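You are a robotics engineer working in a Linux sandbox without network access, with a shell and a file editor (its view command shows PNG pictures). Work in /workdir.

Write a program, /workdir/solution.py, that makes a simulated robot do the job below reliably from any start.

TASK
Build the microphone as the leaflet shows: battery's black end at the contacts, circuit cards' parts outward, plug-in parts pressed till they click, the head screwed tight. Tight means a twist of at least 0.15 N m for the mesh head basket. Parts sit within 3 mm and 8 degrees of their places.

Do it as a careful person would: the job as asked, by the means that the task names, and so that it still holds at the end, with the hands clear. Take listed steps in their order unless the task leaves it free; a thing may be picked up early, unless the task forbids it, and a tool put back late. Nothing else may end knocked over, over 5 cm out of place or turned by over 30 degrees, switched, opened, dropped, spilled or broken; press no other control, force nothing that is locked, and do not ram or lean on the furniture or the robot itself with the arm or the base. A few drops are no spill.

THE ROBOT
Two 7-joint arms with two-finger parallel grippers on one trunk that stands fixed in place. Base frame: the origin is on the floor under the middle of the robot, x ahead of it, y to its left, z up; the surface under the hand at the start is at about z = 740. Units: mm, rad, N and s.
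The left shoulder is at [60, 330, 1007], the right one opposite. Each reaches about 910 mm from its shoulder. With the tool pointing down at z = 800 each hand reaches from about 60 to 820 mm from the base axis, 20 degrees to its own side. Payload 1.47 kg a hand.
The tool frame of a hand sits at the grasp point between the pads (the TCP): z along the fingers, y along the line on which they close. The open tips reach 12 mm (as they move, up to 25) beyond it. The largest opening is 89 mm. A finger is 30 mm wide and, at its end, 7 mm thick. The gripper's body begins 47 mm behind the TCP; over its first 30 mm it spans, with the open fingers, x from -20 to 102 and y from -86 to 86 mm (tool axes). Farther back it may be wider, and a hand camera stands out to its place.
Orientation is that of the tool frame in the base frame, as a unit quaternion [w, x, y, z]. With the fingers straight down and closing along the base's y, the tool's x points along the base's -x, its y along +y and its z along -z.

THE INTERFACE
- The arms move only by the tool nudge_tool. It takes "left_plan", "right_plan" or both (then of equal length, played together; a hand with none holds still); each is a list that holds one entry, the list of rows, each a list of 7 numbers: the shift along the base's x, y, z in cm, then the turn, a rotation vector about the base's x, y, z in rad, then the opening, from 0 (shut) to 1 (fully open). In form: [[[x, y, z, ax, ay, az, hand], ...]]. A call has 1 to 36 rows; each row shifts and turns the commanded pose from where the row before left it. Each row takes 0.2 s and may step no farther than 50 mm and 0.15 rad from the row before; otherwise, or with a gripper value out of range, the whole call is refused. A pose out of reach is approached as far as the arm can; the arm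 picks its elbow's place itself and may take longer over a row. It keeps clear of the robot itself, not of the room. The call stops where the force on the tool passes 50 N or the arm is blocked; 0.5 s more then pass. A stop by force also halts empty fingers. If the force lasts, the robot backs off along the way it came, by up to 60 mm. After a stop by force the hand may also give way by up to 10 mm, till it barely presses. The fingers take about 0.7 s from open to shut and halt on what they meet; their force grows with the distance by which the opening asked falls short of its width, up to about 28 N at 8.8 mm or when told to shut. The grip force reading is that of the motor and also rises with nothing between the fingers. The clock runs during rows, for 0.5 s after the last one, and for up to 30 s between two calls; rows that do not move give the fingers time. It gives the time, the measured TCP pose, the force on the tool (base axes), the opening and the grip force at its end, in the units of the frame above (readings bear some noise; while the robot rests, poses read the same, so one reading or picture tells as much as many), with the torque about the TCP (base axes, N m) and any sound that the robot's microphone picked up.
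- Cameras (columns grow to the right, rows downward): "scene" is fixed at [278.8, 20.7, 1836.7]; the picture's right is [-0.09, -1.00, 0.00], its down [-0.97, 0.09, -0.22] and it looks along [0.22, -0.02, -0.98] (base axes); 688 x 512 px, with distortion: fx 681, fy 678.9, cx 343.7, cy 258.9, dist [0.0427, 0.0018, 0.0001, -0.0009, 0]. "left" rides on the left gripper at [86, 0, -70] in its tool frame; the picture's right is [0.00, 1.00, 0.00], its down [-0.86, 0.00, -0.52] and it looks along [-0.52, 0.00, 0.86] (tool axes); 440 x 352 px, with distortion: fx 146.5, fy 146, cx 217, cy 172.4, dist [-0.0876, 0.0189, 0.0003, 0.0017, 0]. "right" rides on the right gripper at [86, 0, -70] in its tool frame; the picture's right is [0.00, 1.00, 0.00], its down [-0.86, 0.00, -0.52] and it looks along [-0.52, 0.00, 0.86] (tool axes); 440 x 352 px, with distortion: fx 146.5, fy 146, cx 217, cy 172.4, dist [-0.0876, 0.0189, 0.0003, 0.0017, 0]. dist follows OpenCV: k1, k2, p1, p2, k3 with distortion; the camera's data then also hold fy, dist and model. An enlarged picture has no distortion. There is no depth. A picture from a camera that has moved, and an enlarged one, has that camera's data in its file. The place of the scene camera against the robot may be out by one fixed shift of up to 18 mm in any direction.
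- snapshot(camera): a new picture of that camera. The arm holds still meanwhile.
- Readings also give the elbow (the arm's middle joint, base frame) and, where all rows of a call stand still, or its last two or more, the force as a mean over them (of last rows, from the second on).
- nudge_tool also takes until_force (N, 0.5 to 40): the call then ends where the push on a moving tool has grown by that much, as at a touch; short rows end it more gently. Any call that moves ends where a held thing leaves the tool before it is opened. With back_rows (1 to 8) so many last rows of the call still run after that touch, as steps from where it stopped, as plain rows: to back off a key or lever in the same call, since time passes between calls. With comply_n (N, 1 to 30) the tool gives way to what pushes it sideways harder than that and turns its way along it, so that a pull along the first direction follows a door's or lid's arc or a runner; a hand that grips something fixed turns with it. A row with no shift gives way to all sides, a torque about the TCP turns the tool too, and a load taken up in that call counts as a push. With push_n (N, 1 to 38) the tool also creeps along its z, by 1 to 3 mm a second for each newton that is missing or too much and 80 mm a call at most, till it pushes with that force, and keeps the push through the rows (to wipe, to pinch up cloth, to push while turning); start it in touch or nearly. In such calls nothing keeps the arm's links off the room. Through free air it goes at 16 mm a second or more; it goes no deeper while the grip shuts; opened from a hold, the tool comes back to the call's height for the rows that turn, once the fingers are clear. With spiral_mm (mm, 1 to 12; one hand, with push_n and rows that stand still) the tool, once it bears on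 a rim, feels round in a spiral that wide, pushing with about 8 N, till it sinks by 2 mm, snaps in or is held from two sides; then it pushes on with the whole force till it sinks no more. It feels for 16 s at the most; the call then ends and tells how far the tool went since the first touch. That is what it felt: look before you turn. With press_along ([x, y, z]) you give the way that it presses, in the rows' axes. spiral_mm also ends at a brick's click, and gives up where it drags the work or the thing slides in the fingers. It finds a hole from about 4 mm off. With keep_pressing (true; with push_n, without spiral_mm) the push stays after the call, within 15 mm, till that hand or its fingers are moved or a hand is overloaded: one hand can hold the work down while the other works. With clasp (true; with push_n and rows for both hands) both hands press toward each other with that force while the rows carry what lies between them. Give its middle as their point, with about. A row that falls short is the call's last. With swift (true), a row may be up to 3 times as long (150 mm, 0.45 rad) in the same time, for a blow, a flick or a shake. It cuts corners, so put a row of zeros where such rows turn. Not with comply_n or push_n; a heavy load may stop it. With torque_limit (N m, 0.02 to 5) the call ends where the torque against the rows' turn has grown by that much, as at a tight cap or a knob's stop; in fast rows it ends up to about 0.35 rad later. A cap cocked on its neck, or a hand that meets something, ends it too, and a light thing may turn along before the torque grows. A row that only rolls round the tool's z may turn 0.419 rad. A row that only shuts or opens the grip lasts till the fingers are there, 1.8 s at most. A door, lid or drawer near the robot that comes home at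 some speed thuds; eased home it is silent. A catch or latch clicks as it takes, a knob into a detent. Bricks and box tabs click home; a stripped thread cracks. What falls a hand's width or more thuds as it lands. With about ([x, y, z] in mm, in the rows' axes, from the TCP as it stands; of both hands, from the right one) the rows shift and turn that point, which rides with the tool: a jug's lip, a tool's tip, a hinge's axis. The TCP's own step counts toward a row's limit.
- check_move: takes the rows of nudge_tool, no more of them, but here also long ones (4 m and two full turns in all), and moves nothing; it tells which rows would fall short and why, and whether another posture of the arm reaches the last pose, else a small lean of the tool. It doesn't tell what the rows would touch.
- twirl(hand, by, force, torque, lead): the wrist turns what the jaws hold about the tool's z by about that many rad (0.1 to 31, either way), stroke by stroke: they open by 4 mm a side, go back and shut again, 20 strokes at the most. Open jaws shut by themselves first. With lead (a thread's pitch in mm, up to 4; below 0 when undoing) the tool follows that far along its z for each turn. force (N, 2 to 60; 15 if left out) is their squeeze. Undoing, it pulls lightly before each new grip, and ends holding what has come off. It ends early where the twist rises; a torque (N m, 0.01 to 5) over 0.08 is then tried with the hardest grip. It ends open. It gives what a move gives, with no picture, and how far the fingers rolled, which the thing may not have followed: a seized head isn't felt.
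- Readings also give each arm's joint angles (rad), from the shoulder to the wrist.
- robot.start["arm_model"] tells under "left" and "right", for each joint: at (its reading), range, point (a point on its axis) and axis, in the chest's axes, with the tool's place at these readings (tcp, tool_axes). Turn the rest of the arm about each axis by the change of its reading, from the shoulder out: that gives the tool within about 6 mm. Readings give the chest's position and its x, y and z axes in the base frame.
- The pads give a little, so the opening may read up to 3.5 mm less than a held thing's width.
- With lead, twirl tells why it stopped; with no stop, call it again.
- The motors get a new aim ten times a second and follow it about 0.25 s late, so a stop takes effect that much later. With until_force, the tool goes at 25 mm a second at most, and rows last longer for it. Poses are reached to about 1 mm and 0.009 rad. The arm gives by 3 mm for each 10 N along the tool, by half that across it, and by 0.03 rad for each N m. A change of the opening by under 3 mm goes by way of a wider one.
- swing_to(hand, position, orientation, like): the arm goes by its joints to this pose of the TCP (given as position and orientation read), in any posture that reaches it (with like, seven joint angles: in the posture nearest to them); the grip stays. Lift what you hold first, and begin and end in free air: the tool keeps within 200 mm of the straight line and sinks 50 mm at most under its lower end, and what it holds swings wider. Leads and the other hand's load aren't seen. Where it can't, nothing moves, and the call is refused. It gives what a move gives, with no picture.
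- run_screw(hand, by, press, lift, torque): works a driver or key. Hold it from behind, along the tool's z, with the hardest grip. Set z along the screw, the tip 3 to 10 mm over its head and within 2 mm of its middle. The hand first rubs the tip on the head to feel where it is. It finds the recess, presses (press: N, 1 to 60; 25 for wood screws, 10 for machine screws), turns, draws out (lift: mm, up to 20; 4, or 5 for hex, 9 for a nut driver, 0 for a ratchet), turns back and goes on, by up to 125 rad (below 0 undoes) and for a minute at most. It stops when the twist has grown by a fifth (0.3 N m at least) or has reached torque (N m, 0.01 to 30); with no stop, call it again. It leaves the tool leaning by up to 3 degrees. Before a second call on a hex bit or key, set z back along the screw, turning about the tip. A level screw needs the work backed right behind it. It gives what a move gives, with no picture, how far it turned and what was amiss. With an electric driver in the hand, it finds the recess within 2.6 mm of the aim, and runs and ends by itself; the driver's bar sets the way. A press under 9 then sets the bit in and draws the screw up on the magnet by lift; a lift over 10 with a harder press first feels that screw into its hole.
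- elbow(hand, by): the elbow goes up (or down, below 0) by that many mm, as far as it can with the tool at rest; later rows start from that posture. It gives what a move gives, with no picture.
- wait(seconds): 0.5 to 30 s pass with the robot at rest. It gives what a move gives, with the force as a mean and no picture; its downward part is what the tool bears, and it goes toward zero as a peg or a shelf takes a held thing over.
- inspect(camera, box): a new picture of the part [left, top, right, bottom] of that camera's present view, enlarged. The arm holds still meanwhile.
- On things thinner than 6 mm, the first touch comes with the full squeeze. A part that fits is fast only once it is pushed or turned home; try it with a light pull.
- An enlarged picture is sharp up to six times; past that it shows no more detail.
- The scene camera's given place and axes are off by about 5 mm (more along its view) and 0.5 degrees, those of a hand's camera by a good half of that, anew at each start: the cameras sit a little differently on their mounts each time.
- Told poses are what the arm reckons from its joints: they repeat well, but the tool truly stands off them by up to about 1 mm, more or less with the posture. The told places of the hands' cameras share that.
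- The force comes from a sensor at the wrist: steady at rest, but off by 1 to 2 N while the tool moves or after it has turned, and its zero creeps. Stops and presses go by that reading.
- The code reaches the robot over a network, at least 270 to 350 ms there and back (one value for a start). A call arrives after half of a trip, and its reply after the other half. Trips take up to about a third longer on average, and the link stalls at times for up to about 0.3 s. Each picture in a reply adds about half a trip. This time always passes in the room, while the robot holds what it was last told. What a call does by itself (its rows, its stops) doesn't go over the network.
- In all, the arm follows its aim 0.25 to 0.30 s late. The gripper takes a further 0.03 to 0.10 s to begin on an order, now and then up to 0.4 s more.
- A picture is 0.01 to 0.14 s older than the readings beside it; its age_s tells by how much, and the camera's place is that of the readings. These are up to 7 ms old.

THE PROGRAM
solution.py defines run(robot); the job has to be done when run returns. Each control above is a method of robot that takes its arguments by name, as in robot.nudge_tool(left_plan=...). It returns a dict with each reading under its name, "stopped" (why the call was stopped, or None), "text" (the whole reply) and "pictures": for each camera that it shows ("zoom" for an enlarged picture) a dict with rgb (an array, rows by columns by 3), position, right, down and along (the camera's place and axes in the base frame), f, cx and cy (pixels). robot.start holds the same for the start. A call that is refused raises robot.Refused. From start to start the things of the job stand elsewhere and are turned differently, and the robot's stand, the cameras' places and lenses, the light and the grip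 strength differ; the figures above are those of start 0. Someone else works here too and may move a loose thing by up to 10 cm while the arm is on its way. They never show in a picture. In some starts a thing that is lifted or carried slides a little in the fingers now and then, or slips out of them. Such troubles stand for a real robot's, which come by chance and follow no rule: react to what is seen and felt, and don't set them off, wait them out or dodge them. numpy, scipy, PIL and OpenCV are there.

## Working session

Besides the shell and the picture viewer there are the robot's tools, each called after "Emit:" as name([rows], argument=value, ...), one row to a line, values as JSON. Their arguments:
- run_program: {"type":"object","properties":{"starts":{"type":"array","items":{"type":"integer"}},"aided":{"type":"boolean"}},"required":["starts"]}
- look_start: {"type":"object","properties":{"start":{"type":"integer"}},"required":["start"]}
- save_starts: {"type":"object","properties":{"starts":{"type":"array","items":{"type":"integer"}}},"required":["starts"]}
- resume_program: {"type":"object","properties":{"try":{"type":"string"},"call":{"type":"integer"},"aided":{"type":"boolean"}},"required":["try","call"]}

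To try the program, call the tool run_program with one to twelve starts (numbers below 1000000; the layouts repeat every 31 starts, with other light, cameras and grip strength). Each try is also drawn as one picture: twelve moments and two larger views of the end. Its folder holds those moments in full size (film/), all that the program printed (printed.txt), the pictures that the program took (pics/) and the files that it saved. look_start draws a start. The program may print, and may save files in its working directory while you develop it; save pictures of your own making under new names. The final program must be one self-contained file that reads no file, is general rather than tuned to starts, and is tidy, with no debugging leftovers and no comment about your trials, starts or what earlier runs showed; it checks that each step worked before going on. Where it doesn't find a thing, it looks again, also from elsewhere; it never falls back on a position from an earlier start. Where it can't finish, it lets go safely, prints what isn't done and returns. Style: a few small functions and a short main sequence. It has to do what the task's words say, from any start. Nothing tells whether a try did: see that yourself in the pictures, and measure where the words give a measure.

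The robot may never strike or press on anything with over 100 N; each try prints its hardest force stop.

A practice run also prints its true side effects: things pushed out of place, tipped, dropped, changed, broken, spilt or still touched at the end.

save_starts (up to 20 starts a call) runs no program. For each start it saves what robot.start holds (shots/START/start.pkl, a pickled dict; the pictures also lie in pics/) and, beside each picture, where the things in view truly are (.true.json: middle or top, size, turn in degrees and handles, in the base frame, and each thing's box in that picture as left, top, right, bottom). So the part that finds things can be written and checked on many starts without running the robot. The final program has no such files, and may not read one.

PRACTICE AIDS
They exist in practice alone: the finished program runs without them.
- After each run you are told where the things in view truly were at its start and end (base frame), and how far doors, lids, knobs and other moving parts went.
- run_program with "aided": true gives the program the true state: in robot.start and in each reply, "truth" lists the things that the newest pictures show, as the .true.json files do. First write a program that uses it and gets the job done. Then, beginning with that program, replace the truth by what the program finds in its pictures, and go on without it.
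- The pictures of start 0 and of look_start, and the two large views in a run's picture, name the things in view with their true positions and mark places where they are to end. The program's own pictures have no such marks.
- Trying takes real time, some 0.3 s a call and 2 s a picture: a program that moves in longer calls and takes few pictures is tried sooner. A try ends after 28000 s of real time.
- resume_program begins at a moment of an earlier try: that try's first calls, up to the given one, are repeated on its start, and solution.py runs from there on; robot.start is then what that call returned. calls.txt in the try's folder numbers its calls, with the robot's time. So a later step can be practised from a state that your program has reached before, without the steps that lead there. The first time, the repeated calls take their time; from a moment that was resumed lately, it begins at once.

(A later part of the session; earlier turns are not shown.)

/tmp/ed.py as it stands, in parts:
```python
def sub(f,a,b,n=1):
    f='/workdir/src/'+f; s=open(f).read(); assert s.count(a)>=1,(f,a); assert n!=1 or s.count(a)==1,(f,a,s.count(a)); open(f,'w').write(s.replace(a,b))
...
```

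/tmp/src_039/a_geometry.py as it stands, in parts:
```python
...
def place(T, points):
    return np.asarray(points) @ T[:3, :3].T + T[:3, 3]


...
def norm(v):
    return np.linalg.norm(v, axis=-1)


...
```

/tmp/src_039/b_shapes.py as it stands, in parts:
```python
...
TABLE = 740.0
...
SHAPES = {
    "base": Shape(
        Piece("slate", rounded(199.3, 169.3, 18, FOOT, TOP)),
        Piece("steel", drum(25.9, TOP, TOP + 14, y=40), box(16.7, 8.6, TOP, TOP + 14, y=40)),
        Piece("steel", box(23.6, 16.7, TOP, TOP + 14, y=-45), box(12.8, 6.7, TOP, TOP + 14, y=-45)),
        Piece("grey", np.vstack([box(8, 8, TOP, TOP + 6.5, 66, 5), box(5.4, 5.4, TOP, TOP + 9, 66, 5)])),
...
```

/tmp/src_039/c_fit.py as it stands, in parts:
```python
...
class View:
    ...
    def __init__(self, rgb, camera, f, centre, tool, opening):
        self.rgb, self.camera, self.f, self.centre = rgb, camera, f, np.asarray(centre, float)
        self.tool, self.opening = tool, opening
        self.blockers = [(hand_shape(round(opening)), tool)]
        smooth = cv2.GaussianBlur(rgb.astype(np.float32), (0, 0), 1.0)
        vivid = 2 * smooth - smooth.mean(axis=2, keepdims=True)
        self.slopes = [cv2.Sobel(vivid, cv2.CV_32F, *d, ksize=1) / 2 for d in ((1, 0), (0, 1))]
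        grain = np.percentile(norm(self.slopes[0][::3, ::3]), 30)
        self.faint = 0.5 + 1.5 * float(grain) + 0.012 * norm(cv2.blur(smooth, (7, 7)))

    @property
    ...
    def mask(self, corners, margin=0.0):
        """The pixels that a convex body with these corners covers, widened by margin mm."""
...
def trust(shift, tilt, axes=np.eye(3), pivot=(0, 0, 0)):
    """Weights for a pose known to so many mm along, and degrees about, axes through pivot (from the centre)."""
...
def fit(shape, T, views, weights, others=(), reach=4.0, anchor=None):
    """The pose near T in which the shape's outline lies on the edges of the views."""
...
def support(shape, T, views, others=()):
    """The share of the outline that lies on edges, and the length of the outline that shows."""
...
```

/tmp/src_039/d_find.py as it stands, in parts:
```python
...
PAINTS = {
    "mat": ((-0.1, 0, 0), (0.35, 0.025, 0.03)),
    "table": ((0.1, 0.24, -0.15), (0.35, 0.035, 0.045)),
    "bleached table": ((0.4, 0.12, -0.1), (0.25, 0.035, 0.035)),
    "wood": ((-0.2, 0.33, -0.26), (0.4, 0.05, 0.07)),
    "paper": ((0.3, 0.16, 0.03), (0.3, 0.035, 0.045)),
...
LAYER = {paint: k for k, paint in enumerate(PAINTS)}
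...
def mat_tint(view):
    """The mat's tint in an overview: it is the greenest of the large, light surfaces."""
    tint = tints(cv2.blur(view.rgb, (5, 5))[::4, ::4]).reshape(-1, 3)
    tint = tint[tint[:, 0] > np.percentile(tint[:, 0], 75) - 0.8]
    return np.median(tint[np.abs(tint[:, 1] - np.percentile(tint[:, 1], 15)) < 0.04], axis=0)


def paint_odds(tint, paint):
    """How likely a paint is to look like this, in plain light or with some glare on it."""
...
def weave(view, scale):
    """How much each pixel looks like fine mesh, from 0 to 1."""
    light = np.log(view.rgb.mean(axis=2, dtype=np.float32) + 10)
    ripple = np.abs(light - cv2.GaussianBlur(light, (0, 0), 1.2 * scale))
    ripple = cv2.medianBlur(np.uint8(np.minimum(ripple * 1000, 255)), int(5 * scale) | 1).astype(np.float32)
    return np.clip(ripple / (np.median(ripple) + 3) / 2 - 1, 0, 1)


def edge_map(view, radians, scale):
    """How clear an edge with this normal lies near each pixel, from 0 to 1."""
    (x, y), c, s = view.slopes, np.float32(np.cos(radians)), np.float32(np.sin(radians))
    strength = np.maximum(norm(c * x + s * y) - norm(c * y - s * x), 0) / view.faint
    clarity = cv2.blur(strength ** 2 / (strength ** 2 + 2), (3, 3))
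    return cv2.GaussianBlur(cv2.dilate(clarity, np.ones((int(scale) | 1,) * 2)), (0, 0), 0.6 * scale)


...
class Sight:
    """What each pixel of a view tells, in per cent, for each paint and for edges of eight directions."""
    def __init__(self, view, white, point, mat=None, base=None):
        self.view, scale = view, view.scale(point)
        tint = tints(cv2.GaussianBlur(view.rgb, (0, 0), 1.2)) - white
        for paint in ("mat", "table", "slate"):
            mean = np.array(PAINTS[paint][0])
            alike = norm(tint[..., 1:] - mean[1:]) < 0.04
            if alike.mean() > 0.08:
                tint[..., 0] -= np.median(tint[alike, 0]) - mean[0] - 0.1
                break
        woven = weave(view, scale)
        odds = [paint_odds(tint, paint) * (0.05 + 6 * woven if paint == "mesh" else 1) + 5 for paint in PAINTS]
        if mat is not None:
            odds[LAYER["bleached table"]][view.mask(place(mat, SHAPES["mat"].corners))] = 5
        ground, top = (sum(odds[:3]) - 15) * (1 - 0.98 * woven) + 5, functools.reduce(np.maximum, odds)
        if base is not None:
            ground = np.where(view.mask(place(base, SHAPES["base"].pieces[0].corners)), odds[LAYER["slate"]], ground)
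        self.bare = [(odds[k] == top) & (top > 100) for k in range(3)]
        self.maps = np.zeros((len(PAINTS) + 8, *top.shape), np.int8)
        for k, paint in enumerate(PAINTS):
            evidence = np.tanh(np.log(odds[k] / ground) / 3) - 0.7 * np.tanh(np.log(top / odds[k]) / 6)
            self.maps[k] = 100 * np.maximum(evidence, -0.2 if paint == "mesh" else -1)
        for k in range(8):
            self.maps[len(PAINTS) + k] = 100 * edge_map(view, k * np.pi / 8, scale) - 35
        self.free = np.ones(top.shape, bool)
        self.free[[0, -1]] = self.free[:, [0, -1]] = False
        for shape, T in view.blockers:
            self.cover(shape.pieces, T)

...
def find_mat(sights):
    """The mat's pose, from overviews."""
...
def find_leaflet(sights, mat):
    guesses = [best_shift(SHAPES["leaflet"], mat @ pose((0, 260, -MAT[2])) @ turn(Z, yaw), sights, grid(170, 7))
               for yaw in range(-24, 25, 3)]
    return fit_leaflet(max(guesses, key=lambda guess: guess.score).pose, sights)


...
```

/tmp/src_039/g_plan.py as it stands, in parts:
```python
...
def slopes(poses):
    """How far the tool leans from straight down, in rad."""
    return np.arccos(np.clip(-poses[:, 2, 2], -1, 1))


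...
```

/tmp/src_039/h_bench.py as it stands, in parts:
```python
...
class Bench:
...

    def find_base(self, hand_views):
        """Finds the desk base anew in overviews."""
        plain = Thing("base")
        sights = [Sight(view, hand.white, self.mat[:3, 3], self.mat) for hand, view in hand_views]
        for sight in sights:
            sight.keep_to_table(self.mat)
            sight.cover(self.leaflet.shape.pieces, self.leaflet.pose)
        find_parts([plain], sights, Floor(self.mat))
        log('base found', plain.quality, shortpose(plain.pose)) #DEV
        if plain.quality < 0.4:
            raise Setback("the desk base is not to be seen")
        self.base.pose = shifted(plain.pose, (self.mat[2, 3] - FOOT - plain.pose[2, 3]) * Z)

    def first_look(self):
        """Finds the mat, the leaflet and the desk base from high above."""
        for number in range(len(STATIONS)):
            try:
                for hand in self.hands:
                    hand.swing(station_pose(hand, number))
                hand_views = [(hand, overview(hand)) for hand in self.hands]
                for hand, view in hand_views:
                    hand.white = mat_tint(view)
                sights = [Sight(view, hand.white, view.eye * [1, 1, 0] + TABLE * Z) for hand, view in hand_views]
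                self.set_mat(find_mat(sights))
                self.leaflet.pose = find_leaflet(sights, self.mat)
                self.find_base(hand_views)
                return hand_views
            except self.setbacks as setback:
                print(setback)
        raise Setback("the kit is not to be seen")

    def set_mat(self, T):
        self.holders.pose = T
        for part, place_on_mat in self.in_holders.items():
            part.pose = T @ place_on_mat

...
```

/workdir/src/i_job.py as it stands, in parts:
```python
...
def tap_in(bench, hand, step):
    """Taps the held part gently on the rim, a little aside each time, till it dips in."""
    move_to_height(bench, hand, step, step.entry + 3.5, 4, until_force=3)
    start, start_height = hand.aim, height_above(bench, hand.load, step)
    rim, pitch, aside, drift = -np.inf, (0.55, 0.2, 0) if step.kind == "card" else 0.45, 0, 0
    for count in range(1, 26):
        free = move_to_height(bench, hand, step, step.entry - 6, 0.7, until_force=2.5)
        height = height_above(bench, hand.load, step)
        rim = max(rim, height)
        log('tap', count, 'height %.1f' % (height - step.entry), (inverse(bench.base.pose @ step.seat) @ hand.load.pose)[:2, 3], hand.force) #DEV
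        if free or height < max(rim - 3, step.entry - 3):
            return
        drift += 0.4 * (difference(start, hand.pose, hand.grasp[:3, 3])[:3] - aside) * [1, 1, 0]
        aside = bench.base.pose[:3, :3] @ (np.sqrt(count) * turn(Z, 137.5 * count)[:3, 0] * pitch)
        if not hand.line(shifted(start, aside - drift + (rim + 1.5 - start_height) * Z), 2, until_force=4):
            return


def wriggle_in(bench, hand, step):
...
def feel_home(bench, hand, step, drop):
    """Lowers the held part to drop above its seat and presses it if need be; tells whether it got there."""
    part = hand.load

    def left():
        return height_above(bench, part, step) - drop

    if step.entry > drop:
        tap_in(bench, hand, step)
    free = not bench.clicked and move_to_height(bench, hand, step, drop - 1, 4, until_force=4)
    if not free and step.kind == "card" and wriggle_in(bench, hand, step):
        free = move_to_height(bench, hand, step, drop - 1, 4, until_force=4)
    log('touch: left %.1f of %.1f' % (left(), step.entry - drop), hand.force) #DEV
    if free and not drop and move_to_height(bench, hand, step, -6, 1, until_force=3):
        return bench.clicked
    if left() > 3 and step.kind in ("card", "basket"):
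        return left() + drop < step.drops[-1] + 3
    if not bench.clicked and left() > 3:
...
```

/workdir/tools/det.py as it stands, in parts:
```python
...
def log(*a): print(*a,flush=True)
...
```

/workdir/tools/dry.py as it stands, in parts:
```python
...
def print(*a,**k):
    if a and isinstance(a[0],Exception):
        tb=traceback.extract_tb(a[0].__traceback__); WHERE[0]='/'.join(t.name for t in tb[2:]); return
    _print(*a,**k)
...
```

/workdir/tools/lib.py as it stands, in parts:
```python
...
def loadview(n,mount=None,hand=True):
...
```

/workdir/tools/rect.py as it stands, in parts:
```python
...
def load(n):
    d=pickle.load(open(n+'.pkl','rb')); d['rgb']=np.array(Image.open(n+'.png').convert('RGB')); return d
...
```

View /workdir/runs/039_start137/film.png

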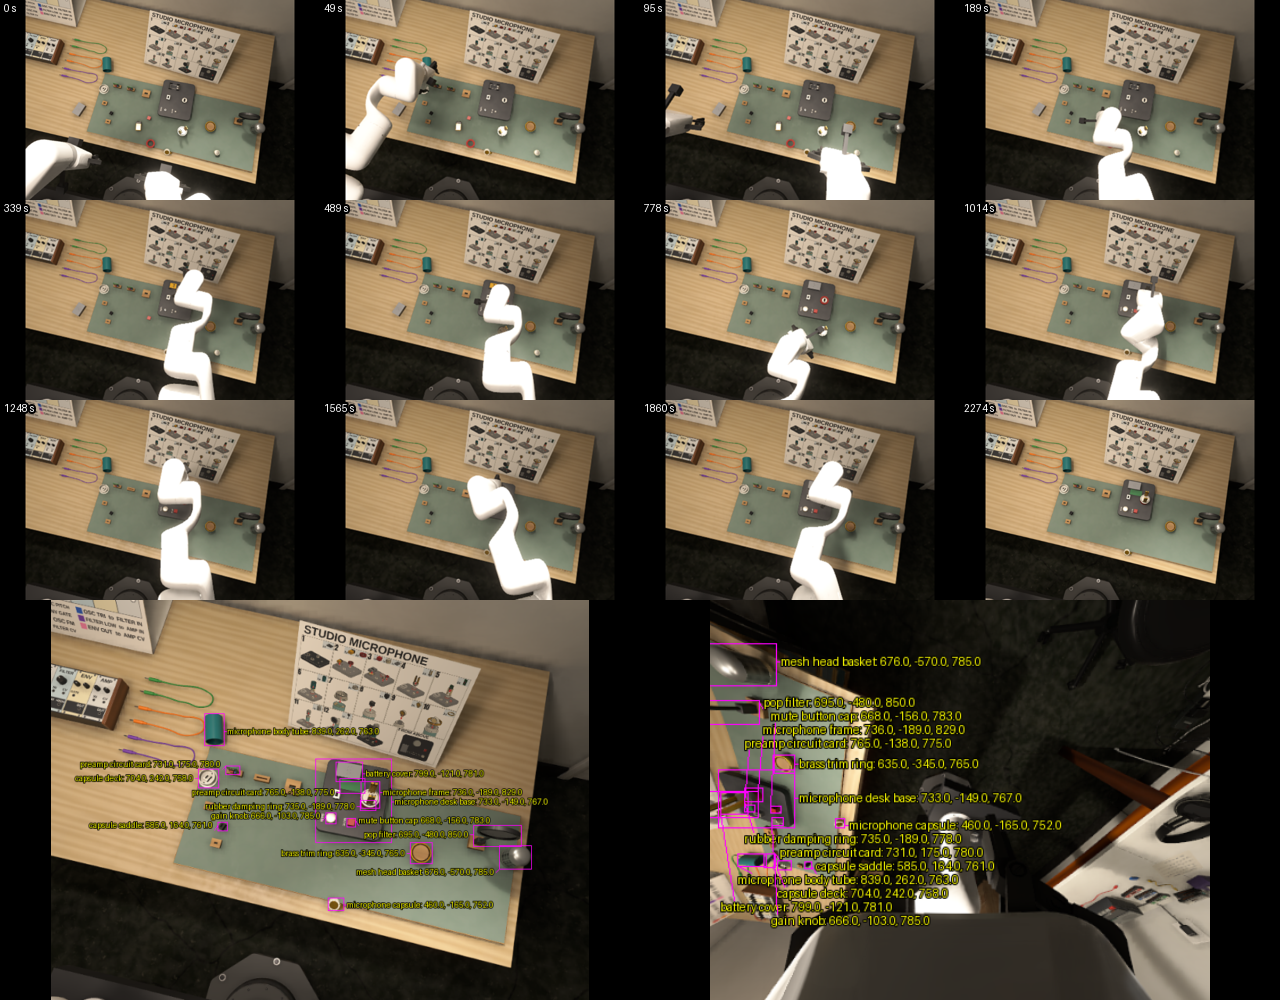

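View /workdir/view/a.png

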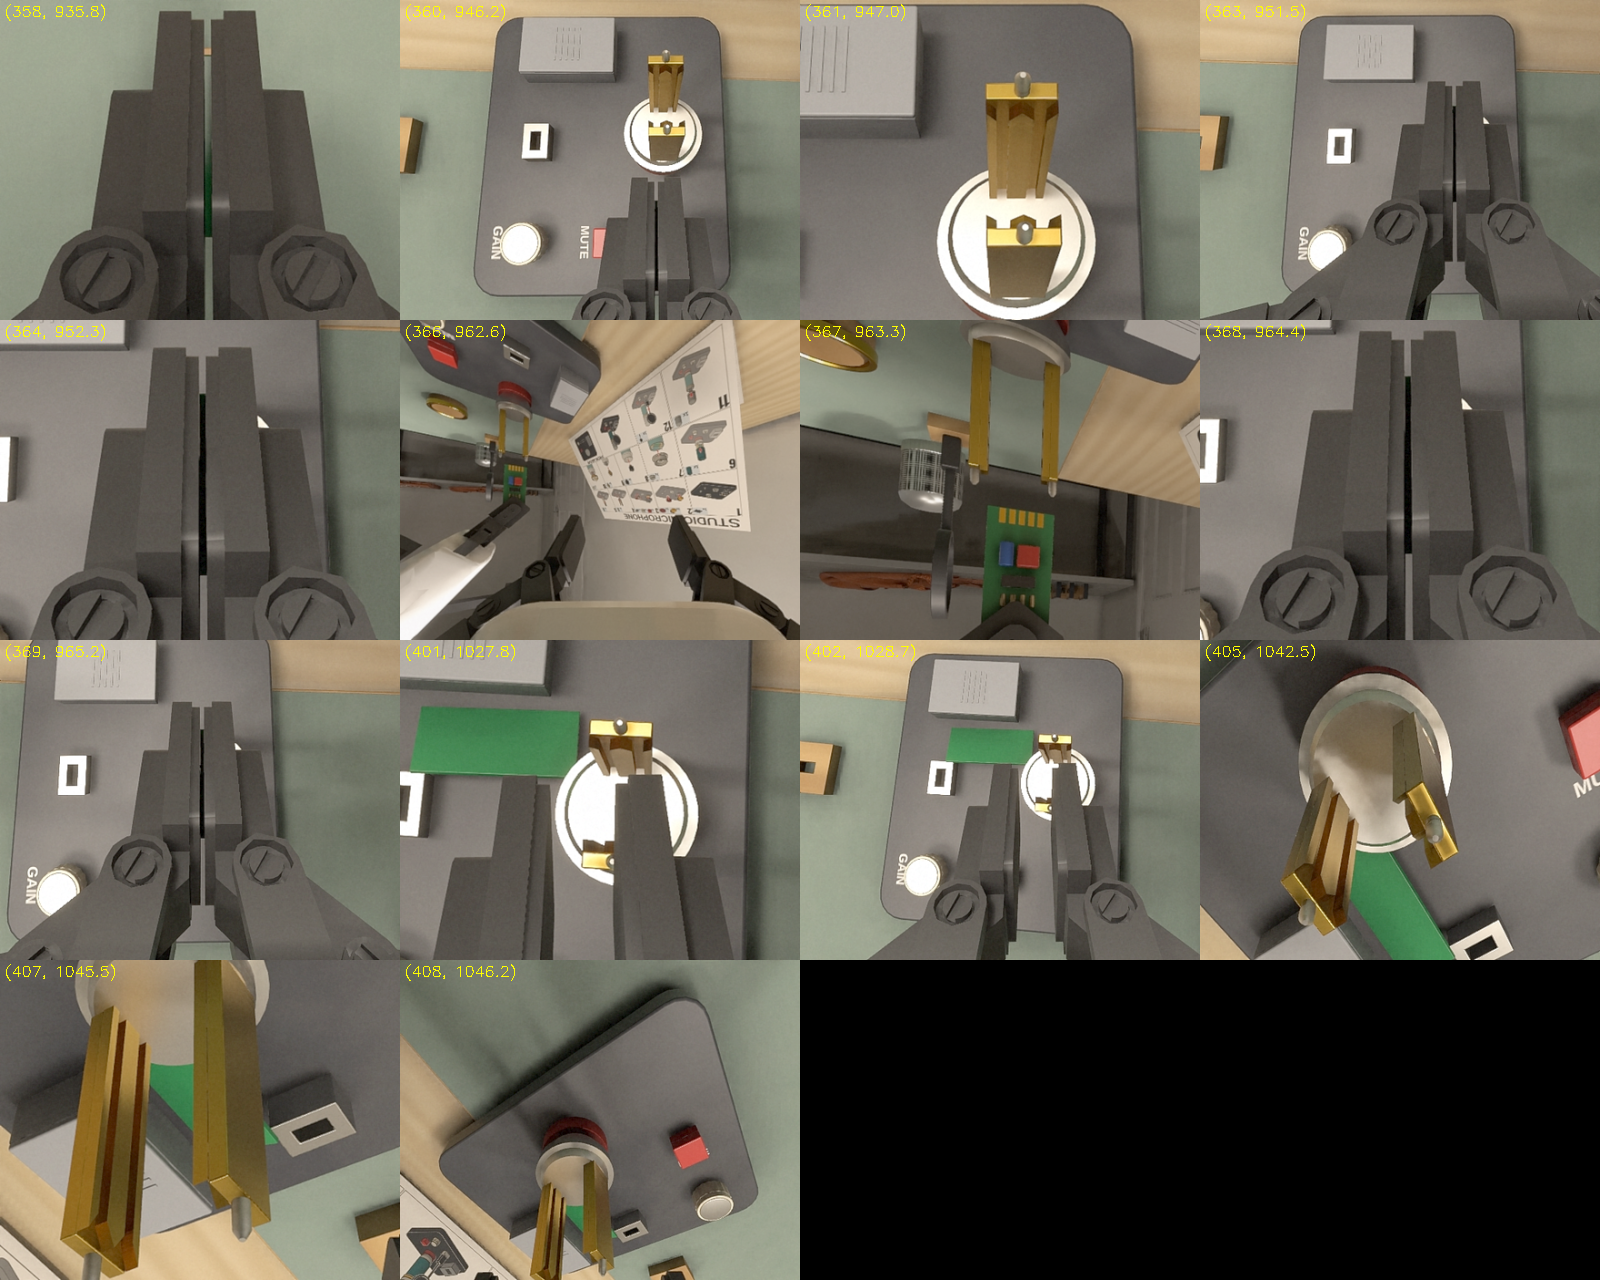

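```bash
cd /workdir && export OMP_NUM_THREADS=1 OPENBLAS_NUM_THREADS=1; cat > /tmp/ref.py <<'EOF'
import resource,sys
out=sys.argv[1]
__name__='x'
exec(open('/workdir/tools/det.py').read())
run='runs/036_start30'; st=pickle.load(open(run+'/state_0.pkl','rb')); v=loadview(run+'/over_right_87')
s=Sight(v,st['hands'][1]['white'],st['holders'][:3,3],st['holders'],st['base']); s2=Sight(v,st['hands'][1]['white'],st['holders'][:3,3])
T=fit(SHAPES['base'],st['base'],[v],trust(3,1),reach=4.0)
np.savez(out,m=s.maps,b=np.array(s.bare),m2=s2.maps,T=T,sup=support(SHAPES['base'],T,[v]))
EOF
python3 /tmp/ref.py /tmp/r0.npz; for f in runs/03[3-7]_start*/log.txt; do sed -n '/STATE 6 /,/STATE 8 /p' $f | grep " tap \|touch: " | awk '/ tap /{n=$5} /touch:/{printf "%s ", n}'; echo -n "| "; done; echo
cat > /tmp/e9.py <<'EOF'
exec(open('/tmp/ed.py').read())
sub('c_fit.py','''        self.slopes = [cv2.Sobel(vivid, cv2.CV_32F, *d, ksize=1) / 2 for d in ((1, 0), (0, 1))]
        grain = np.percentile(norm(self.slopes[0][::3, ::3]), 30)
        self.faint = 0.5 + 1.5 * float(grain) + 0.012 * norm(cv2.blur(smooth, (7, 7)))
''','''        self.slopes = [np.int16(np.rint(25 * cv2.Sobel(vivid, cv2.CV_32F, *d, ksize=1))) for d in ((1, 0), (0, 1))]
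        grain = np.percentile(norm(np.float32(self.slopes[0][::3, ::3])), 30)
        self.faint = 25 + 1.5 * float(grain) + 0.6 * norm(cv2.blur(smooth, (7, 7)))
''')
s=open('/workdir/src/d_find.py').read()
a=s.index('        woven = weave(view, scale)\n'); b=s.index('        for k in range(8):\n            self.maps')
s=s[:a]+'''        woven, self.free = weave(view, scale), np.ones(tint.shape[:2], bool)
        on_mat, on_base = [~self.free if T is None else view.mask(place(T, SHAPES[kind].pieces[0].corners))
                           for kind, T in (("mat", mat), ("base", base))]
        self.maps, self.bare = np.zeros((len(PAINTS) + 8, *woven.shape), np.int8), np.zeros((3, *woven.shape), bool)
        for rows in (slice(first, first + 64) for first in range(0, len(tint), 64)):
            self.maps[:len(PAINTS), rows], self.bare[:, rows] = paint_maps(tint[rows], woven[rows], on_mat[rows], on_base[rows])
'''+s[b:]
s=s.replace('''        self.free = np.ones(top.shape, bool)
''','')
s=s.replace('''def edge_map(view''','''def paint_maps(tint, woven, on_mat, on_base):
    """How much each pixel speaks for each paint, in per cent, and where it shows each kind of bare ground."""
    odds = np.array([paint_odds(tint, paint) * (0.05 + 6 * woven if paint == "mesh" else 1) + 5 for paint in PAINTS])
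    odds[LAYER["bleached table"], on_mat] = 5
    ground = np.where(on_base, odds[LAYER["slate"]], (odds[:3].sum(axis=0) - 15) * (1 - 0.98 * woven) + 5)
    top = odds.max(axis=0)
    evidence = np.maximum(np.tanh(np.log(odds / ground) / 3) - 0.7 * np.tanh(np.log(top / odds) / 6), -1)
    evidence[LAYER["mesh"]] = np.maximum(evidence[LAYER["mesh"]], -0.2)
    return 100 * evidence, (odds[:3] == top) & (top > 100)


def edge_map(view''')
s=s.replace('''    strength = np.maximum(norm(c * x + s * y) - norm(c * y - s * x), 0) / view.faint
''','''    bands = zip(np.array_split(x, 8), np.array_split(y, 8))
    strength = np.vstack([np.maximum(norm(c * x + s * y) - norm(c * y - s * x), 0) for x, y in bands]) / view.faint
''').replace('''    (x, y), c, s = view.slopes, np.float32(np.cos(radians)), np.float32(np.sin(radians))
    bands = zip(np.array_split(x, 8), np.array_split(y, 8))
''','''    c, s = np.float32([np.cos(radians), np.sin(radians)])
    bands = zip(*[np.array_split(slope, 8) for slope in view.slopes])
''')
open('/workdir/src/d_find.py','w').write(s)
sub('h_bench.py','''                for hand, view in hand_views:
                    hand.white = mat_tint(view)
                sights = [Sight(view, hand.white, view.eye * [1, 1, 0] + TABLE * Z) for hand, view in hand_views]
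                self.set_mat(find_mat(sights))
                self.leaflet.pose = find_leaflet(sights, self.mat)
''','''                self.find_mat_and_leaflet(hand_views)
''')
sub('h_bench.py','''    def find_base(self''','''    def find_mat_and_leaflet(self, hand_views):
        for hand, view in hand_views:
            hand.white = mat_tint(view)
        sights = [Sight(view, hand.white, view.eye * [1, 1, 0] + TABLE * Z) for hand, view in hand_views]
        self.set_mat(find_mat(sights))
        self.leaflet.pose = find_leaflet(sights, self.mat)

    def find_base(self''')
sub('i_job.py','''    """Taps the held part gently on the rim, a little aside each time, till it dips in."""''','''    """Taps the held part gently on the rim, a little aside each time; tells whether it dipped in."""''')
sub('i_job.py','for count in range(1, 26):','for count in range(1, 2 + 3 * hand.misses if step.kind == "card" else 26):')
sub('i_job.py','''        if free or height < max(rim - 3, step.entry - 3):
            return
''','''        if free or height < max(rim - 3, step.entry - 3):
            return True
''')
sub('i_job.py','''(rim + 1.5 - start_height) * Z), 2, until_force=4):
            return
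''','''(rim + 1.5 - start_height) * Z), 2, until_force=4):
            return True
    return False
''')
sub('i_job.py','''    if step.entry > drop:
        tap_in(bench, hand, step)
''','''    if step.entry > drop and not tap_in(bench, hand, step) and step.kind == "card":
        return False
''')
EOF
python3 /tmp/e9.py; python3 /tmp/ref.py /tmp/r1.npz; python3 - <<'EOF'
import numpy as np
a,b=np.load('/tmp/r0.npz'),np.load('/tmp/r1.npz')
for k in ('m','m2'): d=np.abs(a[k].astype(int)-b[k]); print(k,d[:16].max(),d[16:].max(),d.mean())
print((a['b']!=b['b']).sum(),np.abs(a['T']-b['T']).max(),a['sup'],b['sup'])
EOF
grep -n "\.faint\|\.slopes" src/*.py | cut -c1-120; grep -n "misses" src/*.py | cut -c1-130
```

```text
1 1 | 1 9 | 1 1 | 2 1 | 1 2 | 1 1 | 3 1 | 1 3 | 1 1 | 1 13 | 6 1 | 5 1 | 1 1 1 | 2 1 | 1 1 | 3 | 1 5 9 | 2 1 | 2 2 | 1 1 | 1 1 | 1 1 | | 2 5 25 1 6 1 1 1 1 | 2 4 | 1 1 | 4 1 | 5 3 | 1 1 | 1 1 | 
m 0 1 0.003818282778766071
m2 0 1 0.003818282778766071
0 0.033182987461145785 [6.25805684e-01 1.95314258e+03] [6.25678370e-01 1.95317348e+03]
src/c_fit.py:15:        self.slopes = [np.int16(np.rint(25 * cv2.Sobel(vivid, cv2.CV_32F, *d, ksize=1))) for d in ((1, 0
src/c_fit.py:16:        grain = np.percentile(norm(np.float32(self.slopes[0][::3, ::3])), 30)
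src/c_fit.py:17:        self.faint = 25 + 1.5 * float(grain) + 0.6 * norm(cv2.blur(smooth, (7, 7)))
src/c_fit.py:81:            slope_x = slope_x + cv2.remap(self.slopes[0], grid, None, cv2.INTER_LINEAR) / 3
src/c_fit.py:82:            slope_y = slope_y + cv2.remap(self.slopes[1], grid, None, cv2.INTER_LINEAR) / 3
src/c_fit.py:87:        strength /= cv2.remap(self.faint, grid, None, cv2.INTER_NEAREST, borderMode=cv2.BORDER_REPLICATE
src/d_find.py:79:    bands = zip(*[np.array_split(slope, 8) for slope in view.slopes])
src/d_find.py:80:    strength = np.vstack([np.maximum(norm(c * x + s * y) - norm(c * y - s * x), 0) for x, y in bands]) 
src/a_geometry.py:124:        """Where rays enter and leave; a ray that misses leaves before it enters."""
src/f_hand.py:67:        self.asked, self.failed_at, self.misses = WIDE, [], 0
src/i_job.py:212:        hand.misses = np.inf
src/i_job.py:260:    hand.misses = 0
src/i_job.py:390:    for count in range(1, 2 + 3 * hand.misses if step.kind == "card" else 26):
src/i_job.py:529:    if hand.misses < 7 and part.kind == "card":
src/i_job.py:532:    elif hand.misses < 7:
src/i_job.py:551:    site.slack, hand.misses = 1.0, hand.misses + 1
src/i_job.py:552:    plan = best_plan([hand], [held], site) if hand.misses < 4 else None
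```

```bash
cd /workdir && cat build.sh && ls src && wc -l src/*.py && grep -n "hand.misses" -r src
```

```text
#!/bin/bash
# build.sh FILE... : sources, the recorder and the given development files make solution.py; without files, the final program
cd /workdir
if [ $# -gt 0 ]; then cat src/*.py dev/rec.py "$@" > solution.py; else cat src/*.py | grep -v '#DEV' > solution.py; fi
python3 -m py_compile solution.py
a_geometry.py
b_shapes.py
c_fit.py
d_find.py
e_arm.py
f_hand.py
g_plan.py
h_bench.py
i_job.py
   244 src/a_geometry.py
   193 src/b_shapes.py
   187 src/c_fit.py
   325 src/d_find.py
   132 src/e_arm.py
   311 src/f_hand.py
   227 src/g_plan.py
   242 src/h_bench.py
   707 src/i_job.py
  2568 total
src/i_job.py:212:        hand.misses = np.inf
src/i_job.py:260:    hand.misses = 0
src/i_job.py:390:    for count in range(1, 2 + 3 * hand.misses if step.kind == "card" else 26):
src/i_job.py:529:    if hand.misses < 7 and part.kind == "card":
src/i_job.py:532:    elif hand.misses < 7:
src/i_job.py:551:    site.slack, hand.misses = 1.0, hand.misses + 1
src/i_job.py:552:    plan = best_plan([hand], [held], site) if hand.misses < 4 else None
```

```bash
cd /workdir && diff -r /tmp/src_039 src | head -300
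```

```text
diff -r /tmp/src_039/c_fit.py src/c_fit.py
15,17c15,17
<         self.slopes = [cv2.Sobel(vivid, cv2.CV_32F, *d, ksize=1) / 2 for d in ((1, 0), (0, 1))]
<         grain = np.percentile(norm(self.slopes[0][::3, ::3]), 30)
<         self.faint = 0.5 + 1.5 * float(grain) + 0.012 * norm(cv2.blur(smooth, (7, 7)))
---
>         self.slopes = [np.int16(np.rint(25 * cv2.Sobel(vivid, cv2.CV_32F, *d, ksize=1))) for d in ((1, 0), (0, 1))]
>         grain = np.percentile(norm(np.float32(self.slopes[0][::3, ::3])), 30)
>         self.faint = 25 + 1.5 * float(grain) + 0.6 * norm(cv2.blur(smooth, (7, 7)))
diff -r /tmp/src_039/d_find.py src/d_find.py
64a65,75
> def paint_maps(tint, woven, on_mat, on_base):
>     """How much each pixel speaks for each paint, in per cent, and where it shows each kind of bare ground."""
>     odds = np.array([paint_odds(tint, paint) * (0.05 + 6 * woven if paint == "mesh" else 1) + 5 for paint in PAINTS])
>     odds[LAYER["bleached table"], on_mat] = 5
>     ground = np.where(on_base, odds[LAYER["slate"]], (odds[:3].sum(axis=0) - 15) * (1 - 0.98 * woven) + 5)
>     top = odds.max(axis=0)
>     evidence = np.maximum(np.tanh(np.log(odds / ground) / 3) - 0.7 * np.tanh(np.log(top / odds) / 6), -1)
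>     evidence[LAYER["mesh"]] = np.maximum(evidence[LAYER["mesh"]], -0.2)
>     return 100 * evidence, (odds[:3] == top) & (top > 100)
> 
> 
67,68c78,80
<     (x, y), c, s = view.slopes, np.float32(np.cos(radians)), np.float32(np.sin(radians))
<     strength = np.maximum(norm(c * x + s * y) - norm(c * y - s * x), 0) / view.faint
---
>     c, s = np.float32([np.cos(radians), np.sin(radians)])
>     bands = zip(*[np.array_split(slope, 8) for slope in view.slopes])
>     strength = np.vstack([np.maximum(norm(c * x + s * y) - norm(c * y - s * x), 0) for x, y in bands]) / view.faint
92,103c104,109
<         woven = weave(view, scale)
<         odds = [paint_odds(tint, paint) * (0.05 + 6 * woven if paint == "mesh" else 1) + 5 for paint in PAINTS]
<         if mat is not None:
<             odds[LAYER["bleached table"]][view.mask(place(mat, SHAPES["mat"].corners))] = 5
<         ground, top = (sum(odds[:3]) - 15) * (1 - 0.98 * woven) + 5, functools.reduce(np.maximum, odds)
<         if base is not None:
<             ground = np.where(view.mask(place(base, SHAPES["base"].pieces[0].corners)), odds[LAYER["slate"]], ground)
<         self.bare = [(odds[k] == top) & (top > 100) for k in range(3)]
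<         self.maps = np.zeros((len(PAINTS) + 8, *top.shape), np.int8)
<         for k, paint in enumerate(PAINTS):
<             evidence = np.tanh(np.log(odds[k] / ground) / 3) - 0.7 * np.tanh(np.log(top / odds[k]) / 6)
<             self.maps[k] = 100 * np.maximum(evidence, -0.2 if paint == "mesh" else -1)
---
>         woven, self.free = weave(view, scale), np.ones(tint.shape[:2], bool)
>         on_mat, on_base = [~self.free if T is None else view.mask(place(T, SHAPES[kind].pieces[0].corners))
>                            for kind, T in (("mat", mat), ("base", base))]
>         self.maps, self.bare = np.zeros((len(PAINTS) + 8, *woven.shape), np.int8), np.zeros((3, *woven.shape), bool)
>         for rows in (slice(first, first + 64) for first in range(0, len(tint), 64)):
>             self.maps[:len(PAINTS), rows], self.bare[:, rows] = paint_maps(tint[rows], woven[rows], on_mat[rows], on_base[rows])
106d111
<         self.free = np.ones(top.shape, bool)
diff -r /tmp/src_039/h_bench.py src/h_bench.py
80a81,87
>     def find_mat_and_leaflet(self, hand_views):
>         for hand, view in hand_views:
>             hand.white = mat_tint(view)
>         sights = [Sight(view, hand.white, view.eye * [1, 1, 0] + TABLE * Z) for hand, view in hand_views]
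>         self.set_mat(find_mat(sights))
>         self.leaflet.pose = find_leaflet(sights, self.mat)
> 
101,105c108
<                 for hand, view in hand_views:
<                     hand.white = mat_tint(view)
<                 sights = [Sight(view, hand.white, view.eye * [1, 1, 0] + TABLE * Z) for hand, view in hand_views]
<                 self.set_mat(find_mat(sights))
<                 self.leaflet.pose = find_leaflet(sights, self.mat)
---
>                 self.find_mat_and_leaflet(hand_views)
diff -r /tmp/src_039/i_job.py src/i_job.py
386c386
<     """Taps the held part gently on the rim, a little aside each time, till it dips in."""
---
>     """Taps the held part gently on the rim, a little aside each time; tells whether it dipped in."""
390c390
<     for count in range(1, 26):
---
>     for count in range(1, 2 + 3 * hand.misses if step.kind == "card" else 26):
396c396
<             return
---
>             return True
400c400,401
<             return
---
>             return True
>     return False
423,424c424,425
<     if step.entry > drop:
<         tap_in(bench, hand, step)
---
>     if step.entry > drop and not tap_in(bench, hand, step) and step.kind == "card":
>         return False
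```

```bash
cd /workdir && sed -n 330,620p src/i_job.py
```

```text
        raise Setback("there is no room to take the %s" % part.kind)


# ---------------------------------------------------------------- putting

def let_go(hand, opening):
    """Opens the fingers and draws them back."""
    part, hand.load = hand.load, None
    hand.grip(opening)
    depth = tip(opening) - place(inverse(hand.pose), part.corners)[:, 2].min()
    hand.line(backed(hand.aim, np.clip(depth, 0, 50) + 20), 12)


def set_down(bench, hand, stand):
    """Lays the held part on the mat."""
    part = hand.load
    hand.travel(bench.space(), shifted(stand.pose, 25 * Z), stand.joints)
    planned = part.pose
    check_hold(hand)
    if norm(difference(planned, part.pose)[3:]) > 0.2:
        raise Setback("the %s has shifted in the fingers" % part.kind)
    way = part.corners[:, 2].min() - bench.mat[2, 3]
    hand.line(shifted(hand.aim, -(way + 1.5) * Z), 4, until_force=4)
    log('set down', part.kind, part.corners[:, 2].min() - bench.mat[2, 3], shortpose(part.pose)) #DEV
    if part.corners[:, 2].min() > bench.mat[2, 3] + 6:
        bench.stale = True
        raise Setback("something is in the way of the %s" % part.kind)
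    let_go(hand, stand.opening)
    part.pose, part.examined = settle(part.kind, part.pose, bench.floor), False


def put_away(bench, hand):
    """Lowers the held part to the mat by feel, however it sits in the fingers."""
    part, space, spot = hand.load, bench.space(), bench.free_spots(hand.load)[0]
    height = 2 * part.shape.radius + 30
    tools = np.array([spot @ pose(height * Z) @ turn(Z, yaw) @ turn(Y, lean) @ DOWN
                      for yaw in range(0, 360, 30) for lean in (0, 30)])
    costs, joints = reach_costs(hand, space, tools, -height + 25)
    k = np.argmin(costs + room_costs(space, pose((30 - height) * Z) @ tools, hand.width, hand.width + 10))
    hand.travel(space, tools[k], joints[k])
    hand.line(shifted(hand.aim, (2 - space.above(carried([hand.aim], hand_balls(hand.width)))[0]) * Z), 6, until_force=4)
    let_go(hand, hand.width + 10)
    part.pose = None


def height_above(bench, part, step):
    return (inverse(bench.base.pose @ step.seat) @ part.pose)[2, 3]


def move_to_height(bench, hand, step, height, stride, **options):
    """Moves the held part straight up or down, as the desk base stands, to this height above its seat."""
    way = (height - height_above(bench, hand.load, step)) * bench.base.pose[:3, 2]
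    return hand.line(shifted(hand.aim, way), stride, **options)


def tap_in(bench, hand, step):
    """Taps the held part gently on the rim, a little aside each time; tells whether it dipped in."""
    move_to_height(bench, hand, step, step.entry + 3.5, 4, until_force=3)
    start, start_height = hand.aim, height_above(bench, hand.load, step)
    rim, pitch, aside, drift = -np.inf, (0.55, 0.2, 0) if step.kind == "card" else 0.45, 0, 0
    for count in range(1, 2 + 3 * hand.misses if step.kind == "card" else 26):
        free = move_to_height(bench, hand, step, step.entry - 6, 0.7, until_force=2.5)
        height = height_above(bench, hand.load, step)
        rim = max(rim, height)
        log('tap', count, 'height %.1f' % (height - step.entry), (inverse(bench.base.pose @ step.seat) @ hand.load.pose)[:2, 3], hand.force) #DEV
        if free or height < max(rim - 3, step.entry - 3):
            return True
        drift += 0.4 * (difference(start, hand.pose, hand.grasp[:3, 3])[:3] - aside) * [1, 1, 0]
        aside = bench.base.pose[:3, :3] @ (np.sqrt(count) * turn(Z, 137.5 * count)[:3, 0] * pitch)
        if not hand.line(shifted(start, aside - drift + (rim + 1.5 - start_height) * Z), 2, until_force=4):
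            return True
    return False


def wriggle_in(bench, hand, step):
    """Turns a card that sticks in the mouth of its grooves a little either way; tells whether it then slid on."""
    for degrees in (2, -4, 6, -8):
        rise = step.entry - 1.5 - height_above(bench, hand.load, step)
        if not 0 < rise < 8:
            return False
        hand.line(nudged(hand.aim, np.r_[rise * Z, np.radians(degrees) * Z], hand.grasp[:3, 3]), 2, until_force=4)
        log('wriggle', degrees, '%.1f' % rise, hand.force) #DEV
        if move_to_height(bench, hand, step, step.entry - 11, 0.7, until_force=3):
            return True
    return False


def feel_home(bench, hand, step, drop):
    """Lowers the held part to drop above its seat and presses it if need be; tells whether it got there."""
    part = hand.load

    def left():
        return height_above(bench, part, step) - drop

    if step.entry > drop and not tap_in(bench, hand, step) and step.kind == "card":
        return False
    free = not bench.clicked and move_to_height(bench, hand, step, drop - 1, 4, until_force=4)
    if not free and step.kind == "card" and wriggle_in(bench, hand, step):
        free = move_to_height(bench, hand, step, drop - 1, 4, until_force=4)
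    log('touch: left %.1f of %.1f' % (left(), step.entry - drop), hand.force) #DEV
    if free and not drop and move_to_height(bench, hand, step, -6, 1, until_force=3):
        return bench.clicked
    if left() > 3 and step.kind in ("card", "basket"):
        return left() + drop < step.drops[-1] + 3
    if not bench.clicked and left() > 3:
        dumpview(hand.view(part.corners), 'touch_%d' % CALLS[0], kind=part.kind, T=part.pose) #DEV
        hand.push(14 if step.clicks else 10, spiral_mm=3)
    elif not drop:
        hand.push(7)
    for force in (14, 22, 30) if step.clicks else ():
        if not bench.clicked and -6 < left() < step.entry - 2:
            hand.push(force)
    if norm(hand.force) > 10:
        hand.push(4)
    log('pushed: left %.1f' % left(), bench.sounds, hand.force, difference(bench.base.pose @ step.seat, part.pose) * [1, 1, 1, 57, 57, 57]) #DEV
    return bench.clicked if step.clicks else left() < 3


def insert(bench, hand, step, stand):
    """Carries the held part to its place and sets it in; tells whether it went home."""
    part, base, clear = hand.load, bench.base, clear_height(bench, step)
    off = inverse(base.pose @ step.seat) @ stand.pose @ hand.grasp
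    like = nearest_likeness(part.kind, np.eye(4), off)
    hand.grasp, drop = hand.grasp @ inverse(like), round(off[2, 3] - like[2, 3])
    part.pose = hand.pose @ hand.grasp

    def above(height):
        return base.pose @ shifted(step.seat, height * Z) @ inverse(hand.grasp)

    mouth = place(base.pose @ step.seat, lathe((min(part.shape.size[0], 50) + 10, step.entry)))
    wide, close = hand.two_views(bench.space(), stand._replace(pose=above(clear + 14)),
                                 place(base.pose, SHAPES["base"].corners), mouth)
    bench.refit_base(wide, close)
    if part.kind == "card":
        bench.gauge_frame(wide + close)
    step = step._replace(seat=bench.true_seat(step))
    check_hold(hand, look_across(bench, hand, step))
    bench.park(hand.other)
    if not np.isfinite(room_costs(bench.space(), above(drop)[None], hand.width, stand.opening, 1.5)[0]):
        raise Setback("the %s has shifted in the fingers" % part.kind)
    hand.line(above(clear + 11), until_force=8)
    hand.arrive(above(clear + 3), hand.grasp[:3, 3], -base.pose[:3, 2])
    if not feel_home(bench, hand, step, drop):
        height = height_above(bench, part, step)
        if draw_up(hand, clear + 14 - height, 7 if height < drop + 4 else 12):
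            return False
    let_go(hand, stand.opening)
    return True


def seen_at_seat(bench, hand, part, step, views):
    """The pose in which a part shows in its seat or on top of it; None if it does not."""
    base, shape, heights = bench.base, part.shape, list(range(0, step.entry + 6, 6))
    wide = [hand.view(place(base.pose, SHAPES["base"].corners))]
    base.pose = fit(base.shape, base.pose, wide + list(views), trust((5, 5, 0.3), (0.1, 0.1, 2)), bench.others(base, part), 8.0)
    others, seat = bench.others(part), base.pose @ step.seat
    fits = [fit(shape, shifted(seat, height * Z), views, trust((0.5, 0.5, 3), 2), others, 4.0) for height in heights]
    doubts = [0.04 * (height > 0) + 0.0015 * height for height in heights]
    if support(shape, fits[0], views, others)[0] < 0.45 or shape.size[2] < 20:
        sights = bench.sights([(hand, view) for view in views], place(seat, shape.centre), part)
        poses = [shifted(T, (height + 3) * Z) for T in leanings(shape, seat) for height in heights[:1] + heights[-2:]]
        fits += [T for T in fit_likeliest(shape, poses, sights, others) if judge(shape, T, sights, others).quality > 0.2]
        doubts += [0.1] * (len(fits) - len(heights))
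    shares, lengths = np.array([support(shape, T, views, others) for T in fits]).T
    shares = shares * np.minimum(1, 1.3 * lengths / (lengths[0] + 1)) - doubts
    T = fits[np.argmax(shares)]
    log('SEAT', part.kind, np.round(shares, 2), difference(seat, T, part.shape.centre) * [1, 1, 1, 57, 57, 57], truthrel(part.kind, step.seat)) #DEV
    dumpview(views[-1], 'seat_%d' % CALLS[0], kind=part.kind, T=T) #DEV
    return T if max(shares) > 0.45 else None


def check_seat(bench, hand, part, step, highest):
    """Makes sure that a part sits upright and no higher than this above its seat, from a second place if in doubt."""
    def sits():
        return part.pose is not None and height_above(bench, part, step) < highest and angle(part.pose[:3, 2], Z) < 6

    seat = bench.base.pose @ step.seat
    part.pose = first = seen_at_seat(bench, hand, part, step, [hand.view(place(seat, part.shape.corners))])
    if not sits():
        part.pose = seat if first is None else first
        hand, views = look_at(bench, part)
        second = seen_at_seat(bench, hand, part, step, views)
        part.pose = first if second is None else second
    if not sits():
        raise Setback("the %s does not sit in its place" % part.kind)


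def leave_snapped(bench, loaded, step):
    """Lets go of a part that snapped in before it was pressed; it is then sought at its seat."""
    part = next(part for part in bench.loose if part.kind == step.kind)
    for hand in loaded:
        let_go(hand, hand.width + 8)
    part.fast, part.pose, part.lost_at = True, None, place(bench.base.pose, step.seat[:3, 3])
    bench.sounds.clear()


def regrip(bench, hand, step, held):
    """Passes a card to the other hand, or lays the part down, so that it can be gripped anew."""
    part, met, plan = hand.load, None, None
    if hand.misses < 7 and part.kind == "card":
        giving = Plan(0, hand, held.poses[0], held.width, None)
        _, met = best_pass(bench.space(), [giving], takings(bench, hand.other, part, step))
    elif hand.misses < 7:
        plan = first_plan([hand], [held], relay_sites(bench, part, step))
    if met:
        log('===== hand over', ['%.1f slope %.0f' % (p.width, angle(p.stand.pose[:3, 2], -Z)) for p in met]) #DEV
        with remembering(hand.other, met[1].stand):
            hand_over(bench, *met)
    elif plan:
        log('===== relay', part.kind, '%.1f' % plan.cost, 'slope %.0f' % angle(plan.stand.pose[:3, 2], -Z)) #DEV
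        with remembering(hand, plan.stand):
            set_down(bench, hand, plan.stand)
    else:
        log('===== put away', part.kind) #DEV
        put_away(bench, hand)


def deliver(bench, hand, step):
    """Sets the held part in and gives it, unless this grip won't do."""
    part, held = bench.use(hand).load, Grips(inverse(hand.grasp)[None], np.zeros(1), hand.width)
    site = seat_site(bench, part, step)
    site.slack, hand.misses = 1.0, hand.misses + 1
    plan = best_plan([hand], [held], site) if hand.misses < 4 else None
    if not plan:
        return regrip(bench, hand, step, held)
    with remembering(hand, plan.stand):
        if not insert(bench, hand, step, plan.stand):
            raise Setback("the %s does not go in" % part.kind)
        if step.clicks and not bench.clicked:
            raise Setback("the %s has not clicked" % part.kind)
    if not step.clicks:
        check_seat(bench, hand, part, step, 9 if step.kind == "basket" else 3)
    log('SEATED', part.kind, truthrel(part.kind, step.seat) if hand.view(part.corners) else 0) #DEV
    return part


# ---------------------------------------------------------------- screwing the head on

TWIST = 0.28  # N m with which the basket is screwed tight


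def screw_grip(lean):
    """The tool's pose in the basket's frame."""
    return pose(42 * Z) @ turn(Y, lean) @ DOWN


def screw_plan(bench, basket):
    """The hand and its stand at the start of the easiest stroke of 120 degrees round the basket."""
    space, options = bench.space(basket), []
    for hand, lean in itertools.product(bench.hands, (0, -12, 12, -25, 25, -40, 40)):
        tools = np.array([basket.pose @ turn(Z, -yaw) @ screw_grip(lean) for yaw in range(0, 360, 8)])
        costs, joints = reach_costs(hand, space, tools, 10, 50)
        costs += room_costs(space, tools, 51, 66) + 9 * (np.abs(joints - np.roll(joints, 1, axis=0)).max(axis=1) > 1)
        worst = np.max([np.roll(costs, -k) for k in range(16)], axis=0)
        options.append((worst.min(), hand, Stand(tools[worst.argmin()], joints[worst.argmin()], 66)))
    cost, *plan = min(options, key=lambda option: option[0])
    log('screw plan', cost, plan[0].name) #DEV
    if not np.isfinite(cost):
        raise Setback("no hand reaches the basket")
    return plan


def tighten(hand, stroke, twist):
    """Turns bit by bit with the hardest grip; tells whether the twist got high enough."""
    hand.grip(0)
    for degrees in np.arange(1.3, 36, 1.3):
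        hand.glide([stroke(degrees)])
        log('   tighten %.1f %.3f' % (degrees, twist()), hand.force) #DEV
        if twist() > TWIST:
            return True
    return False


def screw_tight(bench, basket, step):
    """Screws the basket down stroke by stroke; gives True once it is tight and seen in its place."""
    basket.pose = bench.base.pose @ shifted(step.seat, 4 * Z)
    hand, stand = screw_plan(bench, basket)
    with remembering(bench.use(hand), stand):
        views, = hand.two_views(bench.space(), stand._replace(pose=backed(stand.pose, 65)), basket.corners)
        seen = fit(basket.shape, basket.pose, views, trust(2, 0.2), bench.others(basket), 4.0)
        log('basket seen', difference(basket.pose, seen), support(basket.shape, seen, views, bench.others(basket))) #DEV
        start, basket.pose = shifted(stand.pose, difference(basket.pose, seen, 42 * Z)[:3]), seen
        hand.arrive(start, np.zeros(3), start[:3, 2])
        start, axis, idle = hand.aim, basket.pose[:3, 2], hand.torque

        def stroke(degrees):
            return nudged(start, np.r_[-degrees / 120 * axis, -np.radians(degrees) * axis])

        def twist():
            return (hand.torque - idle) @ axis
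```

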